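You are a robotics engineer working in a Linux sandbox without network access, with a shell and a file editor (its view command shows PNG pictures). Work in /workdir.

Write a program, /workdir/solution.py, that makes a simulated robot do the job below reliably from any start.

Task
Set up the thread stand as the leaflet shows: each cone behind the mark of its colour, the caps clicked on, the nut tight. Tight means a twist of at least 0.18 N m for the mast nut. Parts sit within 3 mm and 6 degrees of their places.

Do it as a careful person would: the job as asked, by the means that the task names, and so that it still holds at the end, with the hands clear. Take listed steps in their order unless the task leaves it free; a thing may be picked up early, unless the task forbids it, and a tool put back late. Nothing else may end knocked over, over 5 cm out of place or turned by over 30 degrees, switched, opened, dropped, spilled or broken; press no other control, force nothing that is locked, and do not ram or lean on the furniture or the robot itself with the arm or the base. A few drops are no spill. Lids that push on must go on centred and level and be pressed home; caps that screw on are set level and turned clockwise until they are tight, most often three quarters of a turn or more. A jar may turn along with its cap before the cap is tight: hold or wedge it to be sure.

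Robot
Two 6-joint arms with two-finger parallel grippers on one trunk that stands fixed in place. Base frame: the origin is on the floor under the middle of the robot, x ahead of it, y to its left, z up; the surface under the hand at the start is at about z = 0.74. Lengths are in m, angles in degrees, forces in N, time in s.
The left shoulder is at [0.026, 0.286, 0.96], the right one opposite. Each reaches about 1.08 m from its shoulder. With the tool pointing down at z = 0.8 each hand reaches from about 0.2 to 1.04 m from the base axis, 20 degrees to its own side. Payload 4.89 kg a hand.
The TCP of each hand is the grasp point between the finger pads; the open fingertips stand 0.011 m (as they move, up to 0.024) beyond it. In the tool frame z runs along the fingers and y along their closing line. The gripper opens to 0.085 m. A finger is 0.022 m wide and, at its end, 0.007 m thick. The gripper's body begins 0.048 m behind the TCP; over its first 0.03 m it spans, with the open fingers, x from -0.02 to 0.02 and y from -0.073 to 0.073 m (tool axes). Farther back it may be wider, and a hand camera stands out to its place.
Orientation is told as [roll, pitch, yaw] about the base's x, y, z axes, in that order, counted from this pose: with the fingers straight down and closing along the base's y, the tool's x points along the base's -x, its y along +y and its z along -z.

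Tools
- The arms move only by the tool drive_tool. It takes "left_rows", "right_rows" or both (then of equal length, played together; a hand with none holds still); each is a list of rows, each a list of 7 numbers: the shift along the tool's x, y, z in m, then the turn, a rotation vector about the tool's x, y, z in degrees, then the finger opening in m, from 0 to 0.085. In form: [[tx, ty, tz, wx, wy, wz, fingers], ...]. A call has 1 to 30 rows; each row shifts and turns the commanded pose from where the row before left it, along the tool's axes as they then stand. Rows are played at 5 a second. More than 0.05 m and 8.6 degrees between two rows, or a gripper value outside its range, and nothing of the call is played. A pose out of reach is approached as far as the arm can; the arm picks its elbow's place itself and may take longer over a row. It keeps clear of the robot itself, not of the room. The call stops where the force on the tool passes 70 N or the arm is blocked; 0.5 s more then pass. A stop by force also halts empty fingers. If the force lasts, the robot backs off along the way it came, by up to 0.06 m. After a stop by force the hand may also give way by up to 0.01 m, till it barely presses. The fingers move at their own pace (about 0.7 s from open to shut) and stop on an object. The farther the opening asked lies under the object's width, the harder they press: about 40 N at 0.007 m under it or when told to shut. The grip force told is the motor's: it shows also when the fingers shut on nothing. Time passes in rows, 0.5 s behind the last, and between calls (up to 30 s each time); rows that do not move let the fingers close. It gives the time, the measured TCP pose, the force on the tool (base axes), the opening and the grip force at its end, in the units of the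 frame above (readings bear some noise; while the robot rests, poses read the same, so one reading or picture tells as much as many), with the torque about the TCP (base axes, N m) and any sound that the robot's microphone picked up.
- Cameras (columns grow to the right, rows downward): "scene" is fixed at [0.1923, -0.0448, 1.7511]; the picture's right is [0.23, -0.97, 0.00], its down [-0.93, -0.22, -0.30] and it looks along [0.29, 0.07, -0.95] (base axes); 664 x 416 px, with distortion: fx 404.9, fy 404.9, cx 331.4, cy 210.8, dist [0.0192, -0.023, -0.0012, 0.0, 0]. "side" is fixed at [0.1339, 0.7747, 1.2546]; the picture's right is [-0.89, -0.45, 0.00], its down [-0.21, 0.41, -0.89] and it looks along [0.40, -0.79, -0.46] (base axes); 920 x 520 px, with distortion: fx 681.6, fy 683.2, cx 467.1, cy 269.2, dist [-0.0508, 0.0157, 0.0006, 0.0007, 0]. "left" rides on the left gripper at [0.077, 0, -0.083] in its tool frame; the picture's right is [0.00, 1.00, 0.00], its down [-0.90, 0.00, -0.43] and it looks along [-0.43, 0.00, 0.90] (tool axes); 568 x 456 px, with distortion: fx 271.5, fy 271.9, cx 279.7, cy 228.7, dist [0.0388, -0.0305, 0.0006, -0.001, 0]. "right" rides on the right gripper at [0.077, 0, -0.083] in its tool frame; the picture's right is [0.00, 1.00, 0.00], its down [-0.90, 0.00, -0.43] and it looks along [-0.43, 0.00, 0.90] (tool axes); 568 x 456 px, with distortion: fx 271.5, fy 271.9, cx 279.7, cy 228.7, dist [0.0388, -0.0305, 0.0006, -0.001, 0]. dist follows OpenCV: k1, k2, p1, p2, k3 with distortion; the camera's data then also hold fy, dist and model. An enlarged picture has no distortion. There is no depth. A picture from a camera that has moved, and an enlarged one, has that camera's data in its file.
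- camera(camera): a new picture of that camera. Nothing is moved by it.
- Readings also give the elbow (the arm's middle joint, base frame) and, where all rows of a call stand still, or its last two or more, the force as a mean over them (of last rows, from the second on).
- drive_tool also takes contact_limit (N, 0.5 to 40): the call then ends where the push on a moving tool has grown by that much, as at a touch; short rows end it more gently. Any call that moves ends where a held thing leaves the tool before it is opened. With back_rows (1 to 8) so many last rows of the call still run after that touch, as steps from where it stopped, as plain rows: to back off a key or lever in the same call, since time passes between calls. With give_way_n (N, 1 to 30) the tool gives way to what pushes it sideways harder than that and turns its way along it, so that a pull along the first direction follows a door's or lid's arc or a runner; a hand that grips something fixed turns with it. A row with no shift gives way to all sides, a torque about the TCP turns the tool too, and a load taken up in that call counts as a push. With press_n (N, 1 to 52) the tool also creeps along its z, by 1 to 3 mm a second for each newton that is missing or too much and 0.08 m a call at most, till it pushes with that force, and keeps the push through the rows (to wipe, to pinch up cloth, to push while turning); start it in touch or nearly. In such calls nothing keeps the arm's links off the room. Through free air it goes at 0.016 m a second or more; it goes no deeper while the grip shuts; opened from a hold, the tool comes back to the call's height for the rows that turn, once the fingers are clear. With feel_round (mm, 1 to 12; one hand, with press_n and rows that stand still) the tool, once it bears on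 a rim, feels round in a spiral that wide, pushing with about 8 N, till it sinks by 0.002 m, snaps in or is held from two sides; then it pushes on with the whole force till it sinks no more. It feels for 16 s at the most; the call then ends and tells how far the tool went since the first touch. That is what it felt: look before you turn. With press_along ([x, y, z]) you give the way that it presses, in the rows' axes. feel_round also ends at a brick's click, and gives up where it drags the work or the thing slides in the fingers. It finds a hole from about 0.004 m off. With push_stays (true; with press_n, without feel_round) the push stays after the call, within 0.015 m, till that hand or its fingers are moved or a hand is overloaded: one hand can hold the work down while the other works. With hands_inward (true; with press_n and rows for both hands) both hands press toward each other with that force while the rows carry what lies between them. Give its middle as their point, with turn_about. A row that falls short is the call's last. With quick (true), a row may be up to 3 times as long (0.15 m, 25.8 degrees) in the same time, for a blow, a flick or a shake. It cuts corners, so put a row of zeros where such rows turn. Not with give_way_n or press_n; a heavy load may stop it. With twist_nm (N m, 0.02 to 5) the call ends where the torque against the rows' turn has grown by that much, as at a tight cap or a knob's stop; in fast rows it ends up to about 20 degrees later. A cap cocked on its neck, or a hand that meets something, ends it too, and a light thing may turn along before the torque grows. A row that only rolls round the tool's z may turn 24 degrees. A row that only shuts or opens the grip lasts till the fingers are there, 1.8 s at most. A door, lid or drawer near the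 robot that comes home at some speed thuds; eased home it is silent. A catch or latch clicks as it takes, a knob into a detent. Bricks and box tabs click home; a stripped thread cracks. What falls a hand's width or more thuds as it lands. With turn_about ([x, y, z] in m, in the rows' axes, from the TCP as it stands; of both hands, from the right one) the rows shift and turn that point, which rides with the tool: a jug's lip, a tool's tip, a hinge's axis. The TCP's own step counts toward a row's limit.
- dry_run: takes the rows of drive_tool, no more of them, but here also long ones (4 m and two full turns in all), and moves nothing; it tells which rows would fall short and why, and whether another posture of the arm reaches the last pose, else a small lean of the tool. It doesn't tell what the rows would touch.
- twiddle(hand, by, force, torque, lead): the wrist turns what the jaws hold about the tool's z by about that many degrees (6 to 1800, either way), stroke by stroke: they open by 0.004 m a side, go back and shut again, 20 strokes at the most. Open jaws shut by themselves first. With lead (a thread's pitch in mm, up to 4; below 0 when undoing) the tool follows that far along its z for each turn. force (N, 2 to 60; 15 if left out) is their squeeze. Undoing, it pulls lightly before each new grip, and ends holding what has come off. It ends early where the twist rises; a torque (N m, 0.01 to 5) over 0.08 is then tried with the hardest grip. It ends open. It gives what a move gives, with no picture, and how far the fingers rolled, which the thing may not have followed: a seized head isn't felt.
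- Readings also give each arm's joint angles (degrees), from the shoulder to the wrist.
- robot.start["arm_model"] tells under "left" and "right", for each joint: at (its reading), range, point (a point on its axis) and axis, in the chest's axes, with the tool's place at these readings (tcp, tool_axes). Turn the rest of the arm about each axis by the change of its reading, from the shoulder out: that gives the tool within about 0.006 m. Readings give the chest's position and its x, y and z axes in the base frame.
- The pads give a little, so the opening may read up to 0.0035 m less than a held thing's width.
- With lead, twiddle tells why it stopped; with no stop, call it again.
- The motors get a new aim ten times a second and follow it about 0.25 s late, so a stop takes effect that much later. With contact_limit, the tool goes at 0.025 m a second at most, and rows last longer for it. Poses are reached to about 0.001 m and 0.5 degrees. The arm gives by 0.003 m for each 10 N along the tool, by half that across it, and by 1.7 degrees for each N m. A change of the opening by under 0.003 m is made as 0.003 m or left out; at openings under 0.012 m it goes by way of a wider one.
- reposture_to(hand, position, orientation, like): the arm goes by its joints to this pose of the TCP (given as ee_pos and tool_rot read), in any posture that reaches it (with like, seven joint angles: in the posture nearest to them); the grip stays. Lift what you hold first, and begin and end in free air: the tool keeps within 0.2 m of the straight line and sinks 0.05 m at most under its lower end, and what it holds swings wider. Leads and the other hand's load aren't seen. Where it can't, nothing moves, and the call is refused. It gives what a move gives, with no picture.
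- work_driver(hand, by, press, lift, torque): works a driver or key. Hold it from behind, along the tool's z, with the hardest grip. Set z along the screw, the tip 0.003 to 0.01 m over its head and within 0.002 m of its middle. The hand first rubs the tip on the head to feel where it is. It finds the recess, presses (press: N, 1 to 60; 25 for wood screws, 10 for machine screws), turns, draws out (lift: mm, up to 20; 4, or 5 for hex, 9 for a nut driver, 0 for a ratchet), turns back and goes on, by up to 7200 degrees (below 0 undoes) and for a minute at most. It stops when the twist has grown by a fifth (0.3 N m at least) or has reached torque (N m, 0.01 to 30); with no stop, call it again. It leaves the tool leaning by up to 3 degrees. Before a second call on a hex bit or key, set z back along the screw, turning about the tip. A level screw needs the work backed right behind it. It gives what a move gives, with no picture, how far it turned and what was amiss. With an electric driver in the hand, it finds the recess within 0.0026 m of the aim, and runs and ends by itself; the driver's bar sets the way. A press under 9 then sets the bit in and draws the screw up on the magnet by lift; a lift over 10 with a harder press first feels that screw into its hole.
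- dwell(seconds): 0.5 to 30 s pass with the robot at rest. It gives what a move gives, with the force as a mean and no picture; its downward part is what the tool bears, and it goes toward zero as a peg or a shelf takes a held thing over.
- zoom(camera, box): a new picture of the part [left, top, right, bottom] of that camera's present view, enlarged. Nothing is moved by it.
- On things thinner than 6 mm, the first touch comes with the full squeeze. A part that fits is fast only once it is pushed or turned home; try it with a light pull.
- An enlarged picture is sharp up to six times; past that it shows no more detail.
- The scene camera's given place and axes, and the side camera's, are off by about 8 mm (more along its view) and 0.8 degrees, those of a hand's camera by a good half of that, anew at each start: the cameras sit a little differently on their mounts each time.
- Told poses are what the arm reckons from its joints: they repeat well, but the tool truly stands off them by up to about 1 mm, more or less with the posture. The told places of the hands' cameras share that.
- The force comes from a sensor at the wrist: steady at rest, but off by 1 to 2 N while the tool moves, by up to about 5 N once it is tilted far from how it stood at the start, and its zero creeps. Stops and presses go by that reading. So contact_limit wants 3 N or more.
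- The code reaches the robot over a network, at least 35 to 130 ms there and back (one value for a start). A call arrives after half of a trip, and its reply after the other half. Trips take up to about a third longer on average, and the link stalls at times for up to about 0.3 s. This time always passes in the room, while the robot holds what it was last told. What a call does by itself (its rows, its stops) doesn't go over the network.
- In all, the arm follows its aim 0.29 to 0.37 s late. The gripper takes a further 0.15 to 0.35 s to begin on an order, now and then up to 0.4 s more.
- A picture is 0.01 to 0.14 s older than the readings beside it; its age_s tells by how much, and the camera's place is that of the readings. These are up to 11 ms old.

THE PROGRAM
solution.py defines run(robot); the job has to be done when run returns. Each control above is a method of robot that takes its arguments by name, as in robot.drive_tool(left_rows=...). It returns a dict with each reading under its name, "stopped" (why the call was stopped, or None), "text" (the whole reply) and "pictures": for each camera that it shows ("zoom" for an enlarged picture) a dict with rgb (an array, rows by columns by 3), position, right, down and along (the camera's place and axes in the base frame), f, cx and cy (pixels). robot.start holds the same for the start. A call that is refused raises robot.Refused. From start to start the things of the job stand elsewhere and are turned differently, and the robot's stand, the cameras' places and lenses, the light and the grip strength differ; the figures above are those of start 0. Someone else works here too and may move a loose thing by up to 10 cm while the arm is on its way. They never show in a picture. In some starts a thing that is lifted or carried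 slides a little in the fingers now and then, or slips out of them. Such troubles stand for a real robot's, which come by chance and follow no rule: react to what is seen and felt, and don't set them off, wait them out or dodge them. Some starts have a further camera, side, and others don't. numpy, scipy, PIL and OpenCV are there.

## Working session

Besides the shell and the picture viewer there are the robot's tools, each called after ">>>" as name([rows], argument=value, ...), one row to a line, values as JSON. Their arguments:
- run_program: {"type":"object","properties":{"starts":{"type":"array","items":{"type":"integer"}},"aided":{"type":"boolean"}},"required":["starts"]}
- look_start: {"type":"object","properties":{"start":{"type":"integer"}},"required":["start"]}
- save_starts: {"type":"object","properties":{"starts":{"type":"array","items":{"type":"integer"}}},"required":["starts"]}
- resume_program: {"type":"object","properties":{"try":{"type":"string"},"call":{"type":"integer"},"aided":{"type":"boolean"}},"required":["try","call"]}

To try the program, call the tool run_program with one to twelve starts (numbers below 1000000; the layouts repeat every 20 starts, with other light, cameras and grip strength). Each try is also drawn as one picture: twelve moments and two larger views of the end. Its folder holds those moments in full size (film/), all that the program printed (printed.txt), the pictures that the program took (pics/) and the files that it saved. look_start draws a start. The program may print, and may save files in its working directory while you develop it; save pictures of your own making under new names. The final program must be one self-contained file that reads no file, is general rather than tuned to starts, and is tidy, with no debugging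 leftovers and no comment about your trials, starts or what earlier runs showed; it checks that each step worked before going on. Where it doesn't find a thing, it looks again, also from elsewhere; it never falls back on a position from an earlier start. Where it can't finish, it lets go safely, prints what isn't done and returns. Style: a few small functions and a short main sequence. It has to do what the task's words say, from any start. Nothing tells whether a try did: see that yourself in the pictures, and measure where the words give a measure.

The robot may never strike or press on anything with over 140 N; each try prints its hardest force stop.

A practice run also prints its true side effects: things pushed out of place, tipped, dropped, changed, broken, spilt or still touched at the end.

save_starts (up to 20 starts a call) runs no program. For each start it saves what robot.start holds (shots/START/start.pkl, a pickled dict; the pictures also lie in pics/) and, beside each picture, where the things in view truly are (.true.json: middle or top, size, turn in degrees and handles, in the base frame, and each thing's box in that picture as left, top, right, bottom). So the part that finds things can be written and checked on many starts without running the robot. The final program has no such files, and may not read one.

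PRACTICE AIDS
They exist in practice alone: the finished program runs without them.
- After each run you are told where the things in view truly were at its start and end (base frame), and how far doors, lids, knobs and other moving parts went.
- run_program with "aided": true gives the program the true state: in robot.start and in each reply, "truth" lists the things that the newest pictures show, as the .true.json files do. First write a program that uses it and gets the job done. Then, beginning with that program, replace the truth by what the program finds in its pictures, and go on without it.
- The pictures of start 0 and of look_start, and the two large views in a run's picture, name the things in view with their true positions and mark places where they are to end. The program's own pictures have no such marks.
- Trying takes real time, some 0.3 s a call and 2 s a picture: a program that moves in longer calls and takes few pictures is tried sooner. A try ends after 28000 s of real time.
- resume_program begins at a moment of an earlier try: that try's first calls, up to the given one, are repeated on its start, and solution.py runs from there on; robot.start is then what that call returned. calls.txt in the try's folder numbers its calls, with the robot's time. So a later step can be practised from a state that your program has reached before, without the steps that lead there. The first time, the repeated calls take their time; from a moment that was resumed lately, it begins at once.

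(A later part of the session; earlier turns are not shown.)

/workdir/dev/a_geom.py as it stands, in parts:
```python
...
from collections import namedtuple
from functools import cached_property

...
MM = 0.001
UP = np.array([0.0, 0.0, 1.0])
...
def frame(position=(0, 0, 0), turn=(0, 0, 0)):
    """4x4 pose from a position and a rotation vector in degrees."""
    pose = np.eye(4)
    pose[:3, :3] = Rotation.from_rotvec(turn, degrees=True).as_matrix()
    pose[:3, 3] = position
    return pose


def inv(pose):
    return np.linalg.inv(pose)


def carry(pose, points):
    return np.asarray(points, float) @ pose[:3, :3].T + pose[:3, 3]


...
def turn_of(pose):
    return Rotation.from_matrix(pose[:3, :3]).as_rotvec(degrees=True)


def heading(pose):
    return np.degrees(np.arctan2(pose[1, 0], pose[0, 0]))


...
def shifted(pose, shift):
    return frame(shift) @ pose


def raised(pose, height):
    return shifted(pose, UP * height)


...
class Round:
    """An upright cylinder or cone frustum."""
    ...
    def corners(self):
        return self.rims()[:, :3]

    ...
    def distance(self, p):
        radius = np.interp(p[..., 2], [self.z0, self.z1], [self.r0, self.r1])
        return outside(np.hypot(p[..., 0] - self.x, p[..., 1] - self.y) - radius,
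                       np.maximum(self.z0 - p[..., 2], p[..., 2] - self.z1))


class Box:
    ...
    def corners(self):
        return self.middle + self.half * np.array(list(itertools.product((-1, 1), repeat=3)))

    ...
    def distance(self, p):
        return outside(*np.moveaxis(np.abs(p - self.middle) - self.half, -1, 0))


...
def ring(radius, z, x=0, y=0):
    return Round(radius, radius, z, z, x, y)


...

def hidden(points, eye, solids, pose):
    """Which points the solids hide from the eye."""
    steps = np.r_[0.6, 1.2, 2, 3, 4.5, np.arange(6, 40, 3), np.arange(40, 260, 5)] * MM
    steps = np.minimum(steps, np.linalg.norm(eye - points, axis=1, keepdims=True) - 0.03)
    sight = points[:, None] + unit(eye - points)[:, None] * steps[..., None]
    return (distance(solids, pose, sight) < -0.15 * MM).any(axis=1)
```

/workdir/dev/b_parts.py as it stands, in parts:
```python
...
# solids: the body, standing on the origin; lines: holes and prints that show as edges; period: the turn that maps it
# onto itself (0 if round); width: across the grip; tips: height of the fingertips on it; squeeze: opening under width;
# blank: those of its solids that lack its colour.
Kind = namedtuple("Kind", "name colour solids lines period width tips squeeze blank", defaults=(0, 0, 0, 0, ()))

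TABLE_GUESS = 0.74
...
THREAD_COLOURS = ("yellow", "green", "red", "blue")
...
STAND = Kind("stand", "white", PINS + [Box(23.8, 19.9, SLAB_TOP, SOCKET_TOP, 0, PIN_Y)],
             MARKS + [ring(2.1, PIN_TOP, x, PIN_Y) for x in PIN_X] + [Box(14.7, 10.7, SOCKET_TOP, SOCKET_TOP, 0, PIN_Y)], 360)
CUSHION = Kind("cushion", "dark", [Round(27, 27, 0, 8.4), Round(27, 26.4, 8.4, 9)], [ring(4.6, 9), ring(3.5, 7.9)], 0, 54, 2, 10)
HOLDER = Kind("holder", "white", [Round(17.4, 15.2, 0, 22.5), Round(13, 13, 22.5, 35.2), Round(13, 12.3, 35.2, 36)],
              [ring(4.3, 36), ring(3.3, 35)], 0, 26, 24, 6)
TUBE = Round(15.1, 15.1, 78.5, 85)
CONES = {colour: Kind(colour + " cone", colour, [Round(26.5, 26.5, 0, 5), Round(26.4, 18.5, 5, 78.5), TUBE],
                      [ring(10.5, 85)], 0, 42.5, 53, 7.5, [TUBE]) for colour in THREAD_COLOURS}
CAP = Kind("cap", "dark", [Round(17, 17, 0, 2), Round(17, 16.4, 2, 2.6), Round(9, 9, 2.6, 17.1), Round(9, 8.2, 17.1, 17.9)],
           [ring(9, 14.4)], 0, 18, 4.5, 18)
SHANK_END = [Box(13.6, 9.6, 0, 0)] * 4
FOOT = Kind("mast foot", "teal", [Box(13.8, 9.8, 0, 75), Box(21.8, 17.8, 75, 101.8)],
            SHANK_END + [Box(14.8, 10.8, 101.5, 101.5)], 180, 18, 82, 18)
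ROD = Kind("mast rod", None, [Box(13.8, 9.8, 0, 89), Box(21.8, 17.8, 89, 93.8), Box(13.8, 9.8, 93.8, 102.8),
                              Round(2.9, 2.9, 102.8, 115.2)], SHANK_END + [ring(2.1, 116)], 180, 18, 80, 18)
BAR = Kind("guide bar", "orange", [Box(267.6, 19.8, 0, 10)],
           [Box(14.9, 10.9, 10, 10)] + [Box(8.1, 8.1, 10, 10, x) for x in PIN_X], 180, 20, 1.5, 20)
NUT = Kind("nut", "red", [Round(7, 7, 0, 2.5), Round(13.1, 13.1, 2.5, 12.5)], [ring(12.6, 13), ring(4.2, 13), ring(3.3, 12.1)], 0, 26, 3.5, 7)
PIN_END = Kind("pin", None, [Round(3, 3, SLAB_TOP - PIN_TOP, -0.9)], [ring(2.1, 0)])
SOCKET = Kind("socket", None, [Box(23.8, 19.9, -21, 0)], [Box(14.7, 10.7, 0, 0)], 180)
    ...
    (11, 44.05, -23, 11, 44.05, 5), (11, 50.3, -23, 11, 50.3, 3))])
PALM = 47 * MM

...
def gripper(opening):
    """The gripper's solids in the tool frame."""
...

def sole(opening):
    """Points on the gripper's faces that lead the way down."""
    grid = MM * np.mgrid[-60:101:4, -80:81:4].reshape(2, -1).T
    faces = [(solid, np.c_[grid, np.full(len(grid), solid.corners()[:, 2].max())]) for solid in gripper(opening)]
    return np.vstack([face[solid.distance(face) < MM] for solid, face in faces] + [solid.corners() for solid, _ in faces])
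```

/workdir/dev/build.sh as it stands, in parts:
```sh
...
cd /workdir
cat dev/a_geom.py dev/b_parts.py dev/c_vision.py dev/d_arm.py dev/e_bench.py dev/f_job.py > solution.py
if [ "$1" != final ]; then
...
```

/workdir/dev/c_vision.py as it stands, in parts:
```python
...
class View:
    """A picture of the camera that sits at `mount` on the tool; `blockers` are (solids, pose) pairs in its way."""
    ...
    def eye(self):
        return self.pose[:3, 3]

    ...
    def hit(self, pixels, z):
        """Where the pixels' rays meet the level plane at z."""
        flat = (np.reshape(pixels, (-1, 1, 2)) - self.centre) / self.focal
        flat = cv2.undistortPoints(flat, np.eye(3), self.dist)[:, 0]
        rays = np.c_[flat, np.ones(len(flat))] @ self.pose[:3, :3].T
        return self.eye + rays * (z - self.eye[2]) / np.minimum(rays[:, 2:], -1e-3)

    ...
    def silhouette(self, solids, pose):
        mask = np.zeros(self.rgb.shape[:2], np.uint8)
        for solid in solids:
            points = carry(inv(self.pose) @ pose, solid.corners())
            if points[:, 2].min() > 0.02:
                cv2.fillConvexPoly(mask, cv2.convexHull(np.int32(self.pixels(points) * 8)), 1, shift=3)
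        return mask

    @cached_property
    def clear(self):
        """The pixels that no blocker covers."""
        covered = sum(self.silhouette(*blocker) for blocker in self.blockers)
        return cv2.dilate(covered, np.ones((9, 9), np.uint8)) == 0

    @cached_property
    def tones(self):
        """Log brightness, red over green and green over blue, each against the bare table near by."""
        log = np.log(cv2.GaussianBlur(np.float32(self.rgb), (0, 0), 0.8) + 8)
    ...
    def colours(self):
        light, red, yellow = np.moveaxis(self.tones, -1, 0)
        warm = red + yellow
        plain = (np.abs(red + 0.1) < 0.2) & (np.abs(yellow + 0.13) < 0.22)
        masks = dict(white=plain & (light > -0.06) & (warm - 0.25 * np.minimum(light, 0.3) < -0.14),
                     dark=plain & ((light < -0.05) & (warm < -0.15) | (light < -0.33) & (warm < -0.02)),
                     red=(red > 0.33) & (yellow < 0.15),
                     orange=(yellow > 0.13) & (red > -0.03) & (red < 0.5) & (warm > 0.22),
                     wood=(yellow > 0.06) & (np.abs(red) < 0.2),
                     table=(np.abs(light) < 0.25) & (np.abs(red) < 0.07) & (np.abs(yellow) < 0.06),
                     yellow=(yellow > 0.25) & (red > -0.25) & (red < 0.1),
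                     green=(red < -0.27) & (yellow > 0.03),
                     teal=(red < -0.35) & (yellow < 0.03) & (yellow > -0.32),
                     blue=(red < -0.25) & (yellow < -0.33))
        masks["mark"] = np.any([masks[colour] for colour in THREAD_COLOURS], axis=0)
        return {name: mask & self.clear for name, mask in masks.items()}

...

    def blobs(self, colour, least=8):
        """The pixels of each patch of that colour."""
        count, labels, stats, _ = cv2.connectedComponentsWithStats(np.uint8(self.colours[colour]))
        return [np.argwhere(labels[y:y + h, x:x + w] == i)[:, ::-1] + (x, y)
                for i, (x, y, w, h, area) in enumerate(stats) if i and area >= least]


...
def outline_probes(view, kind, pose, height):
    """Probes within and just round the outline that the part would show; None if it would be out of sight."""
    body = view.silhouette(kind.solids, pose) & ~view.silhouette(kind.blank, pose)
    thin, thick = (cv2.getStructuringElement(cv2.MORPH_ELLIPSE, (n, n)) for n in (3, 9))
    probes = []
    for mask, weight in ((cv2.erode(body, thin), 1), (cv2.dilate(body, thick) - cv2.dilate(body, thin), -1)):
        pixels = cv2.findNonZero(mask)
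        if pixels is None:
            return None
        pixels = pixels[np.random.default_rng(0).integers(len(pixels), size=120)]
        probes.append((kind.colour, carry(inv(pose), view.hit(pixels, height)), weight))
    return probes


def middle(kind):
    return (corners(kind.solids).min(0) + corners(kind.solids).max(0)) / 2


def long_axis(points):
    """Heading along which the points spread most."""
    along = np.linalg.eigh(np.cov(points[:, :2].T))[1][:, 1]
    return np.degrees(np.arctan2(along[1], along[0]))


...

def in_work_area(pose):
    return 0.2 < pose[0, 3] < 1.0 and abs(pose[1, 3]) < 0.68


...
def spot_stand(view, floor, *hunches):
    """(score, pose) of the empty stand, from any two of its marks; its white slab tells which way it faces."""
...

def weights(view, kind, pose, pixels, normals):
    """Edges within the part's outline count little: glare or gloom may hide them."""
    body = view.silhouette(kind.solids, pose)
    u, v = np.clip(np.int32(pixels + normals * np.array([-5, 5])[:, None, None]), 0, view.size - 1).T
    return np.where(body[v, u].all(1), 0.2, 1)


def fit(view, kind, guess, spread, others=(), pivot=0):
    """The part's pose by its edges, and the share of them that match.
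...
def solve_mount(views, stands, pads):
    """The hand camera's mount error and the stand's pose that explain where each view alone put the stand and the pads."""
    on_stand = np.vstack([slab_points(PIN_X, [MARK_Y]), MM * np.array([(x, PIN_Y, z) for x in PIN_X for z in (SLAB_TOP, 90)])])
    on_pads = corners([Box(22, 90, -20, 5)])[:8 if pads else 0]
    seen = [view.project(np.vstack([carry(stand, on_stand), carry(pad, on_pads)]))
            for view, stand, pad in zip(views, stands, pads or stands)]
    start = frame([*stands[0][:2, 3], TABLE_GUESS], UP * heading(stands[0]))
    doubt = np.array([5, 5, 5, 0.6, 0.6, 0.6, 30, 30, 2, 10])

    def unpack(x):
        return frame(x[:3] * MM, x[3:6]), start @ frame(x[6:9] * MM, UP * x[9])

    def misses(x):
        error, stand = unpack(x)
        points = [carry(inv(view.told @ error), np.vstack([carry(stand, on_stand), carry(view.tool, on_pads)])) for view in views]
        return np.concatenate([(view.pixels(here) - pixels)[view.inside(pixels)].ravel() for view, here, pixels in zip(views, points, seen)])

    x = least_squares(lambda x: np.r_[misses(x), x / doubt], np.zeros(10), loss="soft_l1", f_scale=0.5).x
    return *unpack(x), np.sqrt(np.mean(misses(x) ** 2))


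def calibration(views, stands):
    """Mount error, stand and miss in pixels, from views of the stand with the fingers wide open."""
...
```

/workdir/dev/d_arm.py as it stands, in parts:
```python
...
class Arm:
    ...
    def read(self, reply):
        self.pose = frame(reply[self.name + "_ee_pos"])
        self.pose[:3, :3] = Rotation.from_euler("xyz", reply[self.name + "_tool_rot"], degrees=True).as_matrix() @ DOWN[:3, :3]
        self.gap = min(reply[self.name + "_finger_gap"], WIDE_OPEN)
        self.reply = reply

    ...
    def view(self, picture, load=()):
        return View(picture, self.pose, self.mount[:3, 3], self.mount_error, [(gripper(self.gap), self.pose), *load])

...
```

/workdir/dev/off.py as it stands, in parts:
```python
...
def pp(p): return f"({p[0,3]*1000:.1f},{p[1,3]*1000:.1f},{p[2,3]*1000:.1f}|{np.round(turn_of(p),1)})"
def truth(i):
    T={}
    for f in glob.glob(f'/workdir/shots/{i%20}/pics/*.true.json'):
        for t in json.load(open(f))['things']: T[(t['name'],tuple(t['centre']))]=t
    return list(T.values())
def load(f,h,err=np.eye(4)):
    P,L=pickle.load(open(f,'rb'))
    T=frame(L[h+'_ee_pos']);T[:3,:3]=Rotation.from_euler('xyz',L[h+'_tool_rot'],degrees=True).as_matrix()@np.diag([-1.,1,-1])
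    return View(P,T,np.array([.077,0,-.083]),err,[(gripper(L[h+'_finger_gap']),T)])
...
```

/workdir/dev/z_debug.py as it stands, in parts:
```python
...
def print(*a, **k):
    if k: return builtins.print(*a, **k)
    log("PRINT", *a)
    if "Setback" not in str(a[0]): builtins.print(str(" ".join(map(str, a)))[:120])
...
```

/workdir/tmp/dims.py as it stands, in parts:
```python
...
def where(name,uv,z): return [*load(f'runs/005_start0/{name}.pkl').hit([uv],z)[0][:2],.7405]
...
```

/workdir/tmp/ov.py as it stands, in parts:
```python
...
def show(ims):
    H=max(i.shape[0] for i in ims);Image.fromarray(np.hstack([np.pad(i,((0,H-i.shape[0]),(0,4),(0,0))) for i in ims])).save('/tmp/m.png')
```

```bash
cd /workdir; cp -r dev dev_bak1; python3 - <<'E'
import re
def sub(p,old,new):
    s=open(p).read(); assert old in s,(p,old); open(p,'w').write(s.replace(old,new))
# ---- geometry
g='dev/a_geom.py'
sub(g,"from functools import cached_property","from functools import cached_property, lru_cache")
sub(g,'''def hidden(points, eye, solids, pose):''','''def skin(solids):
    """Points all over the solids' surfaces."""
    points = [corners(solids)]
    for solid in solids:
        spans = zip(solid.corners().min(0), solid.corners().max(0))
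        grid = np.stack(np.meshgrid(*[np.linspace(a, b, int((b - a) / (5 * MM)) + 2) for a, b in spans]), -1).reshape(-1, 3)
        points.append(grid[np.abs(solid.distance(grid) + 2 * MM) < 2.5 * MM])
    return np.vstack(points)


def hidden(points, eye, solids, pose):''')
sub(g,'''def heading(pose):
    return np.degrees(np.arctan2(pose[1, 0], pose[0, 0]))
''','''def heading(pose, axis=0):
    return np.degrees(np.arctan2(pose[1, axis], pose[0, axis]))
''')
# ---- parts
b='dev/b_parts.py'
sub(b,'''# onto itself (0 if round); width: across the grip; tips: height of the fingertips on it; squeeze: opening under width;
# blank: those of its solids that lack its colour.
Kind = namedtuple("Kind", "name colour solids lines period width tips squeeze blank", defaults=(0, 0, 0, 0, ()))''',
'''# onto itself (0 if round); width: across the grip; tips: height of the fingertips on it; squeeze: opening under width;
# lying: its tilt when it lies on its side (0 if it is flat and both its faces are alike); waist: height of the grip on
# it when it has tumbled; blank: those of its solids that lack its colour.
Kind = namedtuple("Kind", "name colour solids lines period width tips squeeze lying waist blank", defaults=(0,) * 6 + ((),))''')
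sub(b,'''CUSHION = Kind("cushion", "dark", [Round(27, 27, 0, 8.4), Round(27, 26.4, 8.4, 9)], [ring(4.6, 9), ring(3.5, 7.9)], 0, 54, 2, 10)''',
'''CUSHION = Kind("cushion", "dark", [Round(27, 27, 0, 8.4), Round(27, 26.4, 8.4, 9)], [ring(4.6, 9), ring(3.5, 7.9)],
               0, 54, 2, 10, 0, 6)''')
sub(b,'''[ring(4.3, 36), ring(3.3, 35)], 0, 26, 24, 6)''','''[ring(4.3, 36), ring(3.3, 35), ring(4.3, 0)], 0, 26, 24, 9, 95.6, 15)''')
sub(b,'''[ring(10.5, 85)], 0, 42.5, 53, 7.5, [TUBE])''','''[ring(10.5, 85)], 0, 42.5, 53, 7.5, 96.2, 48, [TUBE])''')
sub(b,'''[ring(9, 14.4)], 0, 18, 4.5, 18)''','''[ring(9, 14.4), ring(3.5, 0)], 0, 18, 4.5, 18, 118, 1.3)''')
sub(b,'''180, 18, 82, 18)''','''180, 18, 82, 18, 87, 48)''')
sub(b,'''ROD = Kind("mast rod", None,''','''ROD = Kind("mast rod", "grey",''')
sub(b,'''SHANK_END + [ring(2.1, 116)], 180, 18, 80, 18)''','''SHANK_END + [ring(2.1, 116)], 180, 18, 80, 18, 87.5, 48)''')
sub(b,'''180, 20, 1.5, 20)''','''180, 20, 1.5, 20, 0, 6)''')
sub(b,'''NUT = Kind("nut", "red", [Round(7, 7, 0, 2.5), Round(13.1, 13.1, 2.5, 12.5)], [ring(12.6, 13), ring(4.2, 13), ring(3.3, 12.1)], 0, 26, 3.5, 7)''',
'''NUT = Kind("nut", "red", [Round(7, 7, 0, 2.5), Round(13.1, 13.1, 2.5, 12.5)],
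           [ring(12.6, 13), ring(4.2, 13), ring(3.3, 12.1), ring(3.8, 0)], 0, 26, 3.5, 7, 90, 7.5)''')
s=open(b).read()
s=s[:s.index("def sole(")]+'''@lru_cache
def gripper_skin(opening):
    return skin(gripper(opening))


def middle(kind):
    return (corners(kind.solids).min(0) + corners(kind.solids).max(0)) / 2


def hub(kind, pose):
    """The pose moved to the part's middle."""
    return pose @ frame(middle(kind))


def stood(kind, pose, floor):
    """The pose at the height where the part touches the level `floor`."""
    return raised(pose, floor - carry(pose, corners(kind.solids))[:, 2].min())
'''
s=s.replace("PALM = 47 * MM","PALM, WRIST = 47 * MM, 242 * MM\nWRIST_JOINT = skin([Round(60, 60, -60, 60)])")
open(b,'w').write(s)
# ---- vision
c='dev/c_vision.py'
sub(c,'''def middle(kind):
    return (corners(kind.solids).min(0) + corners(kind.solids).max(0)) / 2


''','')
sub(c,'''        masks["mark"] = np.any([masks[colour] for colour in THREAD_COLOURS], axis=0)
''','''        masks.update(grey=masks["white"] | masks["dark"], mark=np.any([masks[colour] for colour in THREAD_COLOURS], axis=0))
''')
sub(c,'''    def blobs(self, colour, least=8):
        """The pixels of each patch of that colour."""
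        count, labels, stats, _ = cv2.connectedComponentsWithStats(np.uint8(self.colours[colour]))
''','''    def blobs(self, colour, least=8, within=True):
        """The pixels of each patch of that colour."""
        count, labels, stats, _ = cv2.connectedComponentsWithStats(np.uint8(self.colours[colour] & within))
''')
sub(c,'''        body = view.silhouette(kind.solids, pose) & ~view.silhouette(kind.blank, pose)
''' .replace("        body","    body"),'''    body = view.patch(kind, pose)
''')
sub(c,'''    @cached_property
    def clear(self):''','''    def patch(self, kind, pose):
        """Where the part would show its colour."""
        return self.silhouette(kind.solids, pose) & ~self.silhouette(kind.blank, pose)

    @cached_property
    def clear(self):''')
sub(c,'''def in_work_area(pose):''','''def attitudes(kind, along):
    """For each tilt at which a dropped part may come to rest, its turns about its middle; `along` is a likely heading."""
    for lean in (0, kind.lying - 20, kind.lying, kind.lying + 18, 180) if kind.lying else (0, 16):
        swings = range(0, 360, 15 if kind.period or lean % 180 else 360)
        yield [frame(turn=UP * (along + swing)) @ frame(turn=(0, lean, 0)) @ frame(-middle(kind), UP * spin)
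               for swing in swings for spin in ((0, 90) if kind.period else (0,))]


def overlay(view, kind, pose, blob, within):
    """(overlap, pose): the pose moved on its level until the part's patch lies on the blob."""
    height = hub(kind, pose)[2, 3]
    spot, miss = view.hit(blob.mean(0), height)[0], hub(kind, pose)[:3, 3]
    for _ in range(3):
        pose = shifted(pose, spot - miss)
        patch = view.patch(kind, pose) & within
        moments = cv2.moments(patch, True)
        miss = view.hit(np.array([moments["m10"], moments["m01"]]) / moments["m00"], height)[0] if moments["m00"] else spot
    common = patch[blob[:, 1], blob[:, 0]].sum()
    return common / (len(blob) + moments["m00"] - common), pose


def spot_tumbled(view, kind, floor, known):
    """For each patch of the part's colour that the known things don't explain, the likeliest (overlap, pose) pairs."""
    covered = sum(view.silhouette(*thing) for thing in known)
    within = view.clear & (cv2.dilate(covered, np.ones((3, 3), np.uint8)) == 0)
    for blob in view.blobs(kind.colour, 30, within):
        spots = view.hit(blob, floor + 0.01)
        place = frame([*spots.mean(0)[:2], floor])
        if in_work_area(place) and 0.2 < len(blob) / max(view.silhouette(kind.solids, place).sum(), 1) < 6:
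            groups = [sorted((overlay(view, kind, stood(kind, pose, floor), blob, within) for pose in poses), key=lambda found: -found[0])
                      for poses in attitudes(kind, long_axis(spots))]
            likely = [group[0] for group in groups] + [found for group in groups for found in [
                found for found in group if np.linalg.norm(turn_of(inv(group[0][1]) @ found[1])) > 60][:3 if kind.period else 1]]
            yield sorted(likely, key=lambda found: -found[0])


def in_work_area(pose):''')
sub(c,'''def weights(view, kind, pose, pixels, normals):
    """Edges within the part's outline count little: glare or gloom may hide them."""
    body = view.silhouette(kind.solids, pose)
    u, v = np.clip(np.int32(pixels + normals * np.array([-5, 5])[:, None, None]), 0, view.size - 1).T
    return np.where(body[v, u].all(1), 0.2, 1)
''','''def weights(view, kind, pose, pixels, normals):
    """Edges within the part's outline or in glare count little: they may not show."""
    u, v = np.clip(np.int32(pixels + normals * np.array([-5, 5])[:, None, None]), 0, view.size - 1).T
    inner = view.silhouette(kind.solids, pose)[v, u].all(1)
    return np.where(inner | (view.rgb[v, u] > 240).all((1, 2)), 0.2, 1)
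''')
sub(c,"30, 30, 2, 10])","30, 30, 0.25, 10])")
E
cat > tmp/t4.py <<'E'
exec(open('/workdir/dev/off.py').read())
import sys
def loadpic(d,n,h,err=np.eye(4),gap=0.085):
    P=json.load(open(f'{d}/pics/{n}_{h}.json')); P['rgb']=np.array(Image.open(f'{d}/pics/{n}_{h}.png').convert('RGB'))
    C=frame(P['position']);C[:3,:3]=Rotation.from_matrix(np.array([P[k] for k in ("right","down","along")]).T).as_matrix()
    M=frame([.077,0,-.083]);M[:3,:3]=Rotation.from_matrix(np.array([[0,1,0],[-.9029,0,-.4299],[-.4299,0,.9029]]).T).as_matrix()
    T=C@inv(M)
    return View(P,T,M[:3,3],err,[(gripper(gap),T)])
if __name__=='__main__':
  for s in sys.argv[1:]:
    d=glob.glob(f'/workdir/runs/02[13]_start{s}')[0]
    st=[t for t in truth(int(s)) if 'base' in t['name']][0]
    for h in('left','right'):
        ns=sorted(os.path.basename(f)[:3] for f in glob.glob(f'{d}/pics/*_{h}.png'))[5:10]
        V=[loadpic(d,n,h) for n in ns]
        g=pickle.load(open(d+'/state00.pkl','rb'))['bench']['stand']
        e,stand,miss=calibration(V,[spot_stand(v,0.74,g)[1] for v in V])
        for v in V: v.pose=v.told@e
        print(s,h,pp(e),pp(stand),st['centre'][:2],round(miss,2),[round(float(fit(v,STAND,stand,(2,2,.3,.02,.02,1))[1]),2) for v in V])
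E
python3 tmp/t4.py 56 52 42 41 48
```

```text
56 left (-0.5,2.4,-10.3|[ 0.4 -0.2 -0.2]) (526.1,-81.2,739.9|[  0.    0.  -89.5]) [0.527, -0.082] 0.1 [0.97, 0.92, 0.95, 0.94, 0.92]
56 right (4.2,0.7,-11.2|[0.1 0.5 0. ]) (525.1,-82.5,740.0|[  0.    0.  -89.7]) [0.527, -0.082] 0.23 [0.78, 0.72, 0.67, 0.87, 0.57]
52 left (0.5,1.9,-7.8|[-0.5 -0.1 -0. ]) (699.4,-32.3,740.0|[ 0.   0.  76.6]) [0.699, -0.034] 0.09 [0.97, 0.96, 0.94, 0.93, 0.95]
52 right (-0.9,1.6,1.0|[-0.1  0.  -0.3]) (698.7,-31.4,741.4|[ 0.   0.  76.6]) [0.699, -0.034] 0.14 [0.97, 0.97, 0.94, 0.91, 0.94]
42 left (0.1,0.9,4.4|[-0.2  0.1  0.3]) (472.2,68.2,739.9|[  0.   0. -90.]) [0.472, 0.07] 0.14 [0.93, 0.93, 0.96, 0.91, 0.94]
42 right (-0.9,-3.0,-3.6|[ 0.2 -0.3 -0.1]) (471.3,68.1,740.0|[  0.    0.  -89.9]) [0.472, 0.07] 0.19 [0.96, 0.96, 0.95, 0.95, 0.91]
41 left (5.9,-2.1,-11.6|[ 0.5 -0.   0.3]) (523.8,20.1,739.9|[ -0.   -0.  -90.1]) [0.522, 0.02] 0.13 [0.96, 0.96, 0.94, 0.92, 0.94]
41 right (-1.1,5.7,-2.1|[0.1 0.2 0.2]) (523.3,20.8,740.4|[ -0.  -0. -90.]) [0.522, 0.02] 0.13 [0.97, 0.96, 0.95, 0.96, 0.97]
48 left (2.9,3.0,-10.4|[ 0.2  0.1 -0.1]) (609.4,-45.9,739.9|[  0.    0.  102.8]) [0.61, -0.047] 0.13 [0.94, 0.97, 0.95, 0.91, 0.96]
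48 right (4.0,3.0,0.3|[ 0.4 -0.2 -0. ]) (609.4,-46.9,740.4|[  0.    0.  102.8]) [0.61, -0.047] 0.16 [0.96, 0.95, 0.96, 0.96, 0.96]
```

```bash
cd /workdir && ls dev && wc -l dev/*.py && cat dev/build.sh && cat dev/a_geom.py dev/b_parts.py
```

```text
a_geom.py
b_parts.py
build.sh
c_vision.py
d_arm.py
e1.py
e2.py
e3.py
e4.py
e5.py
e6.py
e7.py
e8.py
e9.py
e_bench.py
exp.sh
f_job.py
lg.sh
lib0.py
off.py
sum.sh
v0.py
z_debug.py
  179 dev/a_geom.py
   86 dev/b_parts.py
  390 dev/c_vision.py
  134 dev/d_arm.py
   31 dev/e1.py
   34 dev/e2.py
   20 dev/e3.py
   15 dev/e4.py
   42 dev/e5.py
   23 dev/e6.py
   24 dev/e7.py
   13 dev/e8.py
   21 dev/e9.py
  157 dev/e_bench.py
  334 dev/f_job.py
   46 dev/lib0.py
   27 dev/off.py
   43 dev/v0.py
  102 dev/z_debug.py
 1721 total
#!/bin/bash
# build.sh final | build.sh [STOP_AT [RESUME]]
cd /workdir
cat dev/a_geom.py dev/b_parts.py dev/c_vision.py dev/d_arm.py dev/e_bench.py dev/f_job.py > solution.py
if [ "$1" != final ]; then
 echo "STOP_AT=${1:-99}; RESUME='$2'; KEEP=${KEEP:-1}; TRACE=[n for n in 'pick enter calibrate seated screw_down put_down find_stand survey'.split() if n in globals()]" >> solution.py
 cat dev/z_debug.py >> solution.py
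fi
python3 -c "import ast;ast.parse(open('solution.py').read())" && wc -l solution.py
import contextlib
import itertools
from collections import namedtuple
from functools import cached_property, lru_cache

import cv2
import numpy as np
from scipy.optimize import least_squares
from scipy.spatial.transform import Rotation

MM = 0.001
UP = np.array([0.0, 0.0, 1.0])


# ---------------------------------------------------------------- frames

def frame(position=(0, 0, 0), turn=(0, 0, 0)):
    """4x4 pose from a position and a rotation vector in degrees."""
    pose = np.eye(4)
    pose[:3, :3] = Rotation.from_rotvec(turn, degrees=True).as_matrix()
    pose[:3, 3] = position
    return pose


def inv(pose):
    return np.linalg.inv(pose)


def carry(pose, points):
    return np.asarray(points, float) @ pose[:3, :3].T + pose[:3, 3]


def unit(vectors):
    return vectors / np.maximum(np.linalg.norm(vectors, axis=-1, keepdims=True), 1e-12)


def turn_of(pose):
    return Rotation.from_matrix(pose[:3, :3]).as_rotvec(degrees=True)


def heading(pose, axis=0):
    return np.degrees(np.arctan2(pose[1, axis], pose[0, axis]))


def tilt(pose):
    return np.degrees(np.arccos(np.clip(pose[2, 2], -1, 1)))


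def wrap(angle, period=360):
    return (angle + period / 2) % period - period / 2


def apart(a, b):
    """Level distance of two poses."""
    return np.linalg.norm(a[:2, 3] - b[:2, 3])


def shifted(pose, shift):
    return frame(shift) @ pose


def raised(pose, height):
    return shifted(pose, UP * height)


def turned(pose, turn):
    """The pose turned on the spot, about base axes."""
    return shifted(frame(turn=turn) @ shifted(pose, -pose[:3, 3]), pose[:3, 3])


# ---------------------------------------------------------------- shapes (given in mm, kept in m)

def circle(x, y, radius, z, count=36):
    """Points of a level circle, with their tangents."""
    a = np.arange(count) * 2 * np.pi / count
    return np.c_[x + radius * np.cos(a), y + radius * np.sin(a), z + 0 * a, -np.sin(a), np.cos(a), 0 * a]


def line(a, b):
    """Points of a straight edge, with their tangents."""
    a, b = np.array(a, float), np.array(b, float)
    count = int(np.clip(np.linalg.norm(b - a) / (2 * MM), 4, 20))
    steps = np.arange(1, count + 1) / (count + 1)
    return np.c_[a + np.outer(steps, b - a), np.tile(unit(b - a), (count, 1))]


class Round:
    """An upright cylinder or cone frustum."""

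    def __init__(self, low_radius, top_radius, low, top, x=0, y=0):
        self.r0, self.r1, self.z0, self.z1, self.x, self.y = MM * np.array([low_radius, top_radius, low, top, x, y])

    def corners(self):
        return self.rims()[:, :3]

    def rims(self):
        ends = {(self.r0, self.z0), (self.r1, self.z1)}
        return np.vstack([circle(self.x, self.y, r, z, int(np.clip(r / MM * 4, 16, 48))) for r, z in ends])

    def edges(self, eye):
        if self.z1 - self.z0 < 4 * MM:
            return self.rims()
        slope = (self.r1 - self.r0) / (self.z1 - self.z0)
        dx, dy = eye[0] - self.x, eye[1] - self.y
        cos = (self.r0 + slope * (eye[2] - self.z0)) / max(np.hypot(dx, dy), 1e-9)
        flanks = np.arctan2(dy, dx) + np.arccos(cos) * np.array([-1, 1]) if abs(cos) < 1 else []
        return np.vstack([self.rims()] + [line(*[(self.x + r * np.cos(a), self.y + r * np.sin(a), z)
                                                 for r, z in ((self.r0, self.z0), (self.r1, self.z1))]) for a in flanks])

    def distance(self, p):
        radius = np.interp(p[..., 2], [self.z0, self.z1], [self.r0, self.r1])
        return outside(np.hypot(p[..., 0] - self.x, p[..., 1] - self.y) - radius,
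                       np.maximum(self.z0 - p[..., 2], p[..., 2] - self.z1))


class Box:
    """An upright box; with no height, a rectangle."""

    def __init__(self, length, width, low, top, x=0, y=0):
        self.middle = MM * np.array([x, y, (low + top) / 2])
        self.half = MM * np.array([length, width, top - low]) / 2

    def corners(self):
        return self.middle + self.half * np.array(list(itertools.product((-1, 1), repeat=3)))

    def edges(self, eye):
        c = self.corners()
        pairs = {(i, i | bit) for i in range(8) for bit in (1, 2, 4) if not i & bit}
        return np.vstack([line(c[i], c[j]) for i, j in sorted(pairs) if self.half[2] > 0 or not (i | j) & 1])

    def distance(self, p):
        return outside(*np.moveaxis(np.abs(p - self.middle) - self.half, -1, 0))


class Stroke:
    """A single straight edge."""

    def __init__(self, start, end):
        self.points = line(MM * np.array(start), MM * np.array(end))

    def edges(self, eye):
        return self.points


def outside(*overshoots):
    """Signed distance from how far a point lies beyond each pair of faces."""
    beyond = np.array(overshoots)
    return np.linalg.norm(np.maximum(beyond, 0), axis=0) + np.minimum(beyond.max(axis=0), 0)


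def ring(radius, z, x=0, y=0):
    return Round(radius, radius, z, z, x, y)


def corners(solids):
    return np.vstack([solid.corners() for solid in solids])


def distance(solids, pose, points):
    local = carry(inv(pose), points)
    return np.min([solid.distance(local) for solid in solids] + [np.ones(local.shape[:-1])], axis=0)


def skin(solids):
    """Points all over the solids' surfaces."""
    points = [corners(solids)]
    for solid in solids:
        spans = zip(solid.corners().min(0), solid.corners().max(0))
        grid = np.stack(np.meshgrid(*[np.linspace(a, b, int((b - a) / (5 * MM)) + 2) for a, b in spans]), -1).reshape(-1, 3)
        points.append(grid[np.abs(solid.distance(grid) + 2 * MM) < 2.5 * MM])
    return np.vstack(points)


def hidden(points, eye, solids, pose):
    """Which points the solids hide from the eye."""
    steps = np.r_[0.6, 1.2, 2, 3, 4.5, np.arange(6, 40, 3), np.arange(40, 260, 5)] * MM
    steps = np.minimum(steps, np.linalg.norm(eye - points, axis=1, keepdims=True) - 0.03)
    sight = points[:, None] + unit(eye - points)[:, None] * steps[..., None]
    return (distance(solids, pose, sight) < -0.15 * MM).any(axis=1)


# ---------------------------------------------------------------- the parts, the stand and the gripper

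# solids: the body, standing on the origin; lines: holes and prints that show as edges; period: the turn that maps it
# onto itself (0 if round); width: across the grip; tips: height of the fingertips on it; squeeze: opening under width;
# lying: its tilt when it lies on its side (0 if it is flat and both its faces are alike); waist: height of the grip on
# it when it has tumbled; blank: those of its solids that lack its colour.
Kind = namedtuple("Kind", "name colour solids lines period width tips squeeze lying waist blank", defaults=(0,) * 6 + ((),))

TABLE_GUESS = 0.74
SLAB_TOP, SOCKET_TOP, PIN_TOP = 14, 35, 122
PIN_X, PIN_Y, MARK_Y = (-122, -52, 52, 122), 8, -32
THREAD_COLOURS = ("yellow", "green", "red", "blue")

PINS = [Round(3, 3, SLAB_TOP, PIN_TOP - 0.9, x, PIN_Y) for x in PIN_X]
MARKS = [Box(39.4, 14.5, SLAB_TOP, SLAB_TOP, x, MARK_Y) for x in PIN_X]
SLAB = Box(320, 88, 0, SLAB_TOP)
STAND = Kind("stand", "white", PINS + [Box(23.8, 19.9, SLAB_TOP, SOCKET_TOP, 0, PIN_Y)],
             MARKS + [ring(2.1, PIN_TOP, x, PIN_Y) for x in PIN_X] + [Box(14.7, 10.7, SOCKET_TOP, SOCKET_TOP, 0, PIN_Y)], 360)
CUSHION = Kind("cushion", "dark", [Round(27, 27, 0, 8.4), Round(27, 26.4, 8.4, 9)], [ring(4.6, 9), ring(3.5, 7.9)],
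               0, 54, 2, 10, 0, 6)
HOLDER = Kind("holder", "white", [Round(17.4, 15.2, 0, 22.5), Round(13, 13, 22.5, 35.2), Round(13, 12.3, 35.2, 36)],
              [ring(4.3, 36), ring(3.3, 35), ring(4.3, 0)], 0, 26, 24, 9, 95.6, 15)
TUBE = Round(15.1, 15.1, 78.5, 85)
CONES = {colour: Kind(colour + " cone", colour, [Round(26.5, 26.5, 0, 5), Round(26.4, 18.5, 5, 78.5), TUBE],
                      [ring(10.5, 85)], 0, 42.5, 53, 7.5, 96.2, 48, [TUBE]) for colour in THREAD_COLOURS}
CAP = Kind("cap", "dark", [Round(17, 17, 0, 2), Round(17, 16.4, 2, 2.6), Round(9, 9, 2.6, 17.1), Round(9, 8.2, 17.1, 17.9)],
           [ring(9, 14.4), ring(3.5, 0)], 0, 18, 4.5, 18, 118, 1.3)
SHANK_END = [Box(13.6, 9.6, 0, 0)] * 4
FOOT = Kind("mast foot", "teal", [Box(13.8, 9.8, 0, 75), Box(21.8, 17.8, 75, 101.8)],
            SHANK_END + [Box(14.8, 10.8, 101.5, 101.5)], 180, 18, 82, 18, 87, 48)
ROD = Kind("mast rod", "grey", [Box(13.8, 9.8, 0, 89), Box(21.8, 17.8, 89, 93.8), Box(13.8, 9.8, 93.8, 102.8),
                              Round(2.9, 2.9, 102.8, 115.2)], SHANK_END + [ring(2.1, 116)], 180, 18, 80, 18, 87.5, 48)
BAR = Kind("guide bar", "orange", [Box(267.6, 19.8, 0, 10)],
           [Box(14.9, 10.9, 10, 10)] + [Box(8.1, 8.1, 10, 10, x) for x in PIN_X], 180, 20, 1.5, 20, 0, 6)
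NUT = Kind("nut", "red", [Round(7, 7, 0, 2.5), Round(13.1, 13.1, 2.5, 12.5)],
           [ring(12.6, 13), ring(4.2, 13), ring(3.3, 12.1), ring(3.8, 0)], 0, 26, 3.5, 7, 90, 7.5)
PIN_END = Kind("pin", None, [Round(3, 3, SLAB_TOP - PIN_TOP, -0.9)], [ring(2.1, 0)])
SOCKET = Kind("socket", None, [Box(23.8, 19.9, -21, 0)], [Box(14.7, 10.7, 0, 0)], 180)
FOOT_HEAD = Kind("foot's head", None, [Box(21.8, 17.8, -27, -0.2)], [Box(14.8, 10.8, -0.5, -0.5)], 180)
SPIGOT = Kind("spigot", None, [Box(21.8, 17.8, -14, -9.2), Box(13.8, 9.8, -9.2, -0.2), Round(2.9, 2.9, -0.2, 12.2)],
              [ring(2.1, 13)], 180)
STUD = Kind("stud", None, [Round(2.9, 2.9, -13, -0.8), Box(267.6, 19.8, -22, -12)],
            [ring(2.1, 0), Box(14.9, 10.9, -12, -12)], 180)
RACK = Kind("rack", "wood", [Box(110, 56, 0, 24)], [], 180)
RACK_FLOOR, RACK_HOLE = 4, 30
LEAFLET, LEAFLET_LEAN = Box(120, 420, 0, 297, 60), frame(turn=(0, 30, 0))
OPEN_PADS = Kind("pads", "dark", [], [Stroke((x0, side * y0, z0), (x1, side * y1, z1)) for side in (-1, 1) for x0, y0, z0, x1, y1, z1 in (
    (-11, 42.7, -22, -11, 42.7, 4), (-8, 43.15, 11, 8, 43.15, 11), (11, 44, 6.8, 11, 48.5, 6.8), (11, 44.5, -27.1, 11, 49, -27.1),
    (11, 44.05, -23, 11, 44.05, 5), (11, 50.3, -23, 11, 50.3, 3))])
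PALM, WRIST = 47 * MM, 242 * MM
WRIST_JOINT = skin([Round(60, 60, -60, 60)])


def fingertip(opening):
    """How far the fingertips stand beyond the TCP: they swing on a 57 mm link."""
    return np.sqrt(0.05715 ** 2 - (opening / 2 - 0.0051) ** 2) - 0.0322


def gripper(opening):
    """The gripper's solids in the tool frame."""
    tip, half = fingertip(opening) / MM, opening / 2 / MM
    fingers = [Box(length, width, tip - back, tip - front, 0, side * (half + offset)) for side in (-1, 1)
               for length, width, back, front, offset in ((22, 7, 38, 0, 3.5), (22, 7, 45, 6, 10), (28, 32, 60, 42, 16))]
    return fingers + [Box(39, 2 * max(half + 32, 67), -100, tip - 58), Round(40, 40, -200, -95), Round(62, 62, -320, -190),
                      Box(70, 30, -130, -86, 65), Box(24, 36, -125, -79, -46)]


@lru_cache
def gripper_skin(opening):
    return skin(gripper(opening))


def middle(kind):
    return (corners(kind.solids).min(0) + corners(kind.solids).max(0)) / 2


def hub(kind, pose):
    """The pose moved to the part's middle."""
    return pose @ frame(middle(kind))


def stood(kind, pose, floor):
    """The pose at the height where the part touches the level `floor`."""
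    return raised(pose, floor - carry(pose, corners(kind.solids))[:, 2].min())
```

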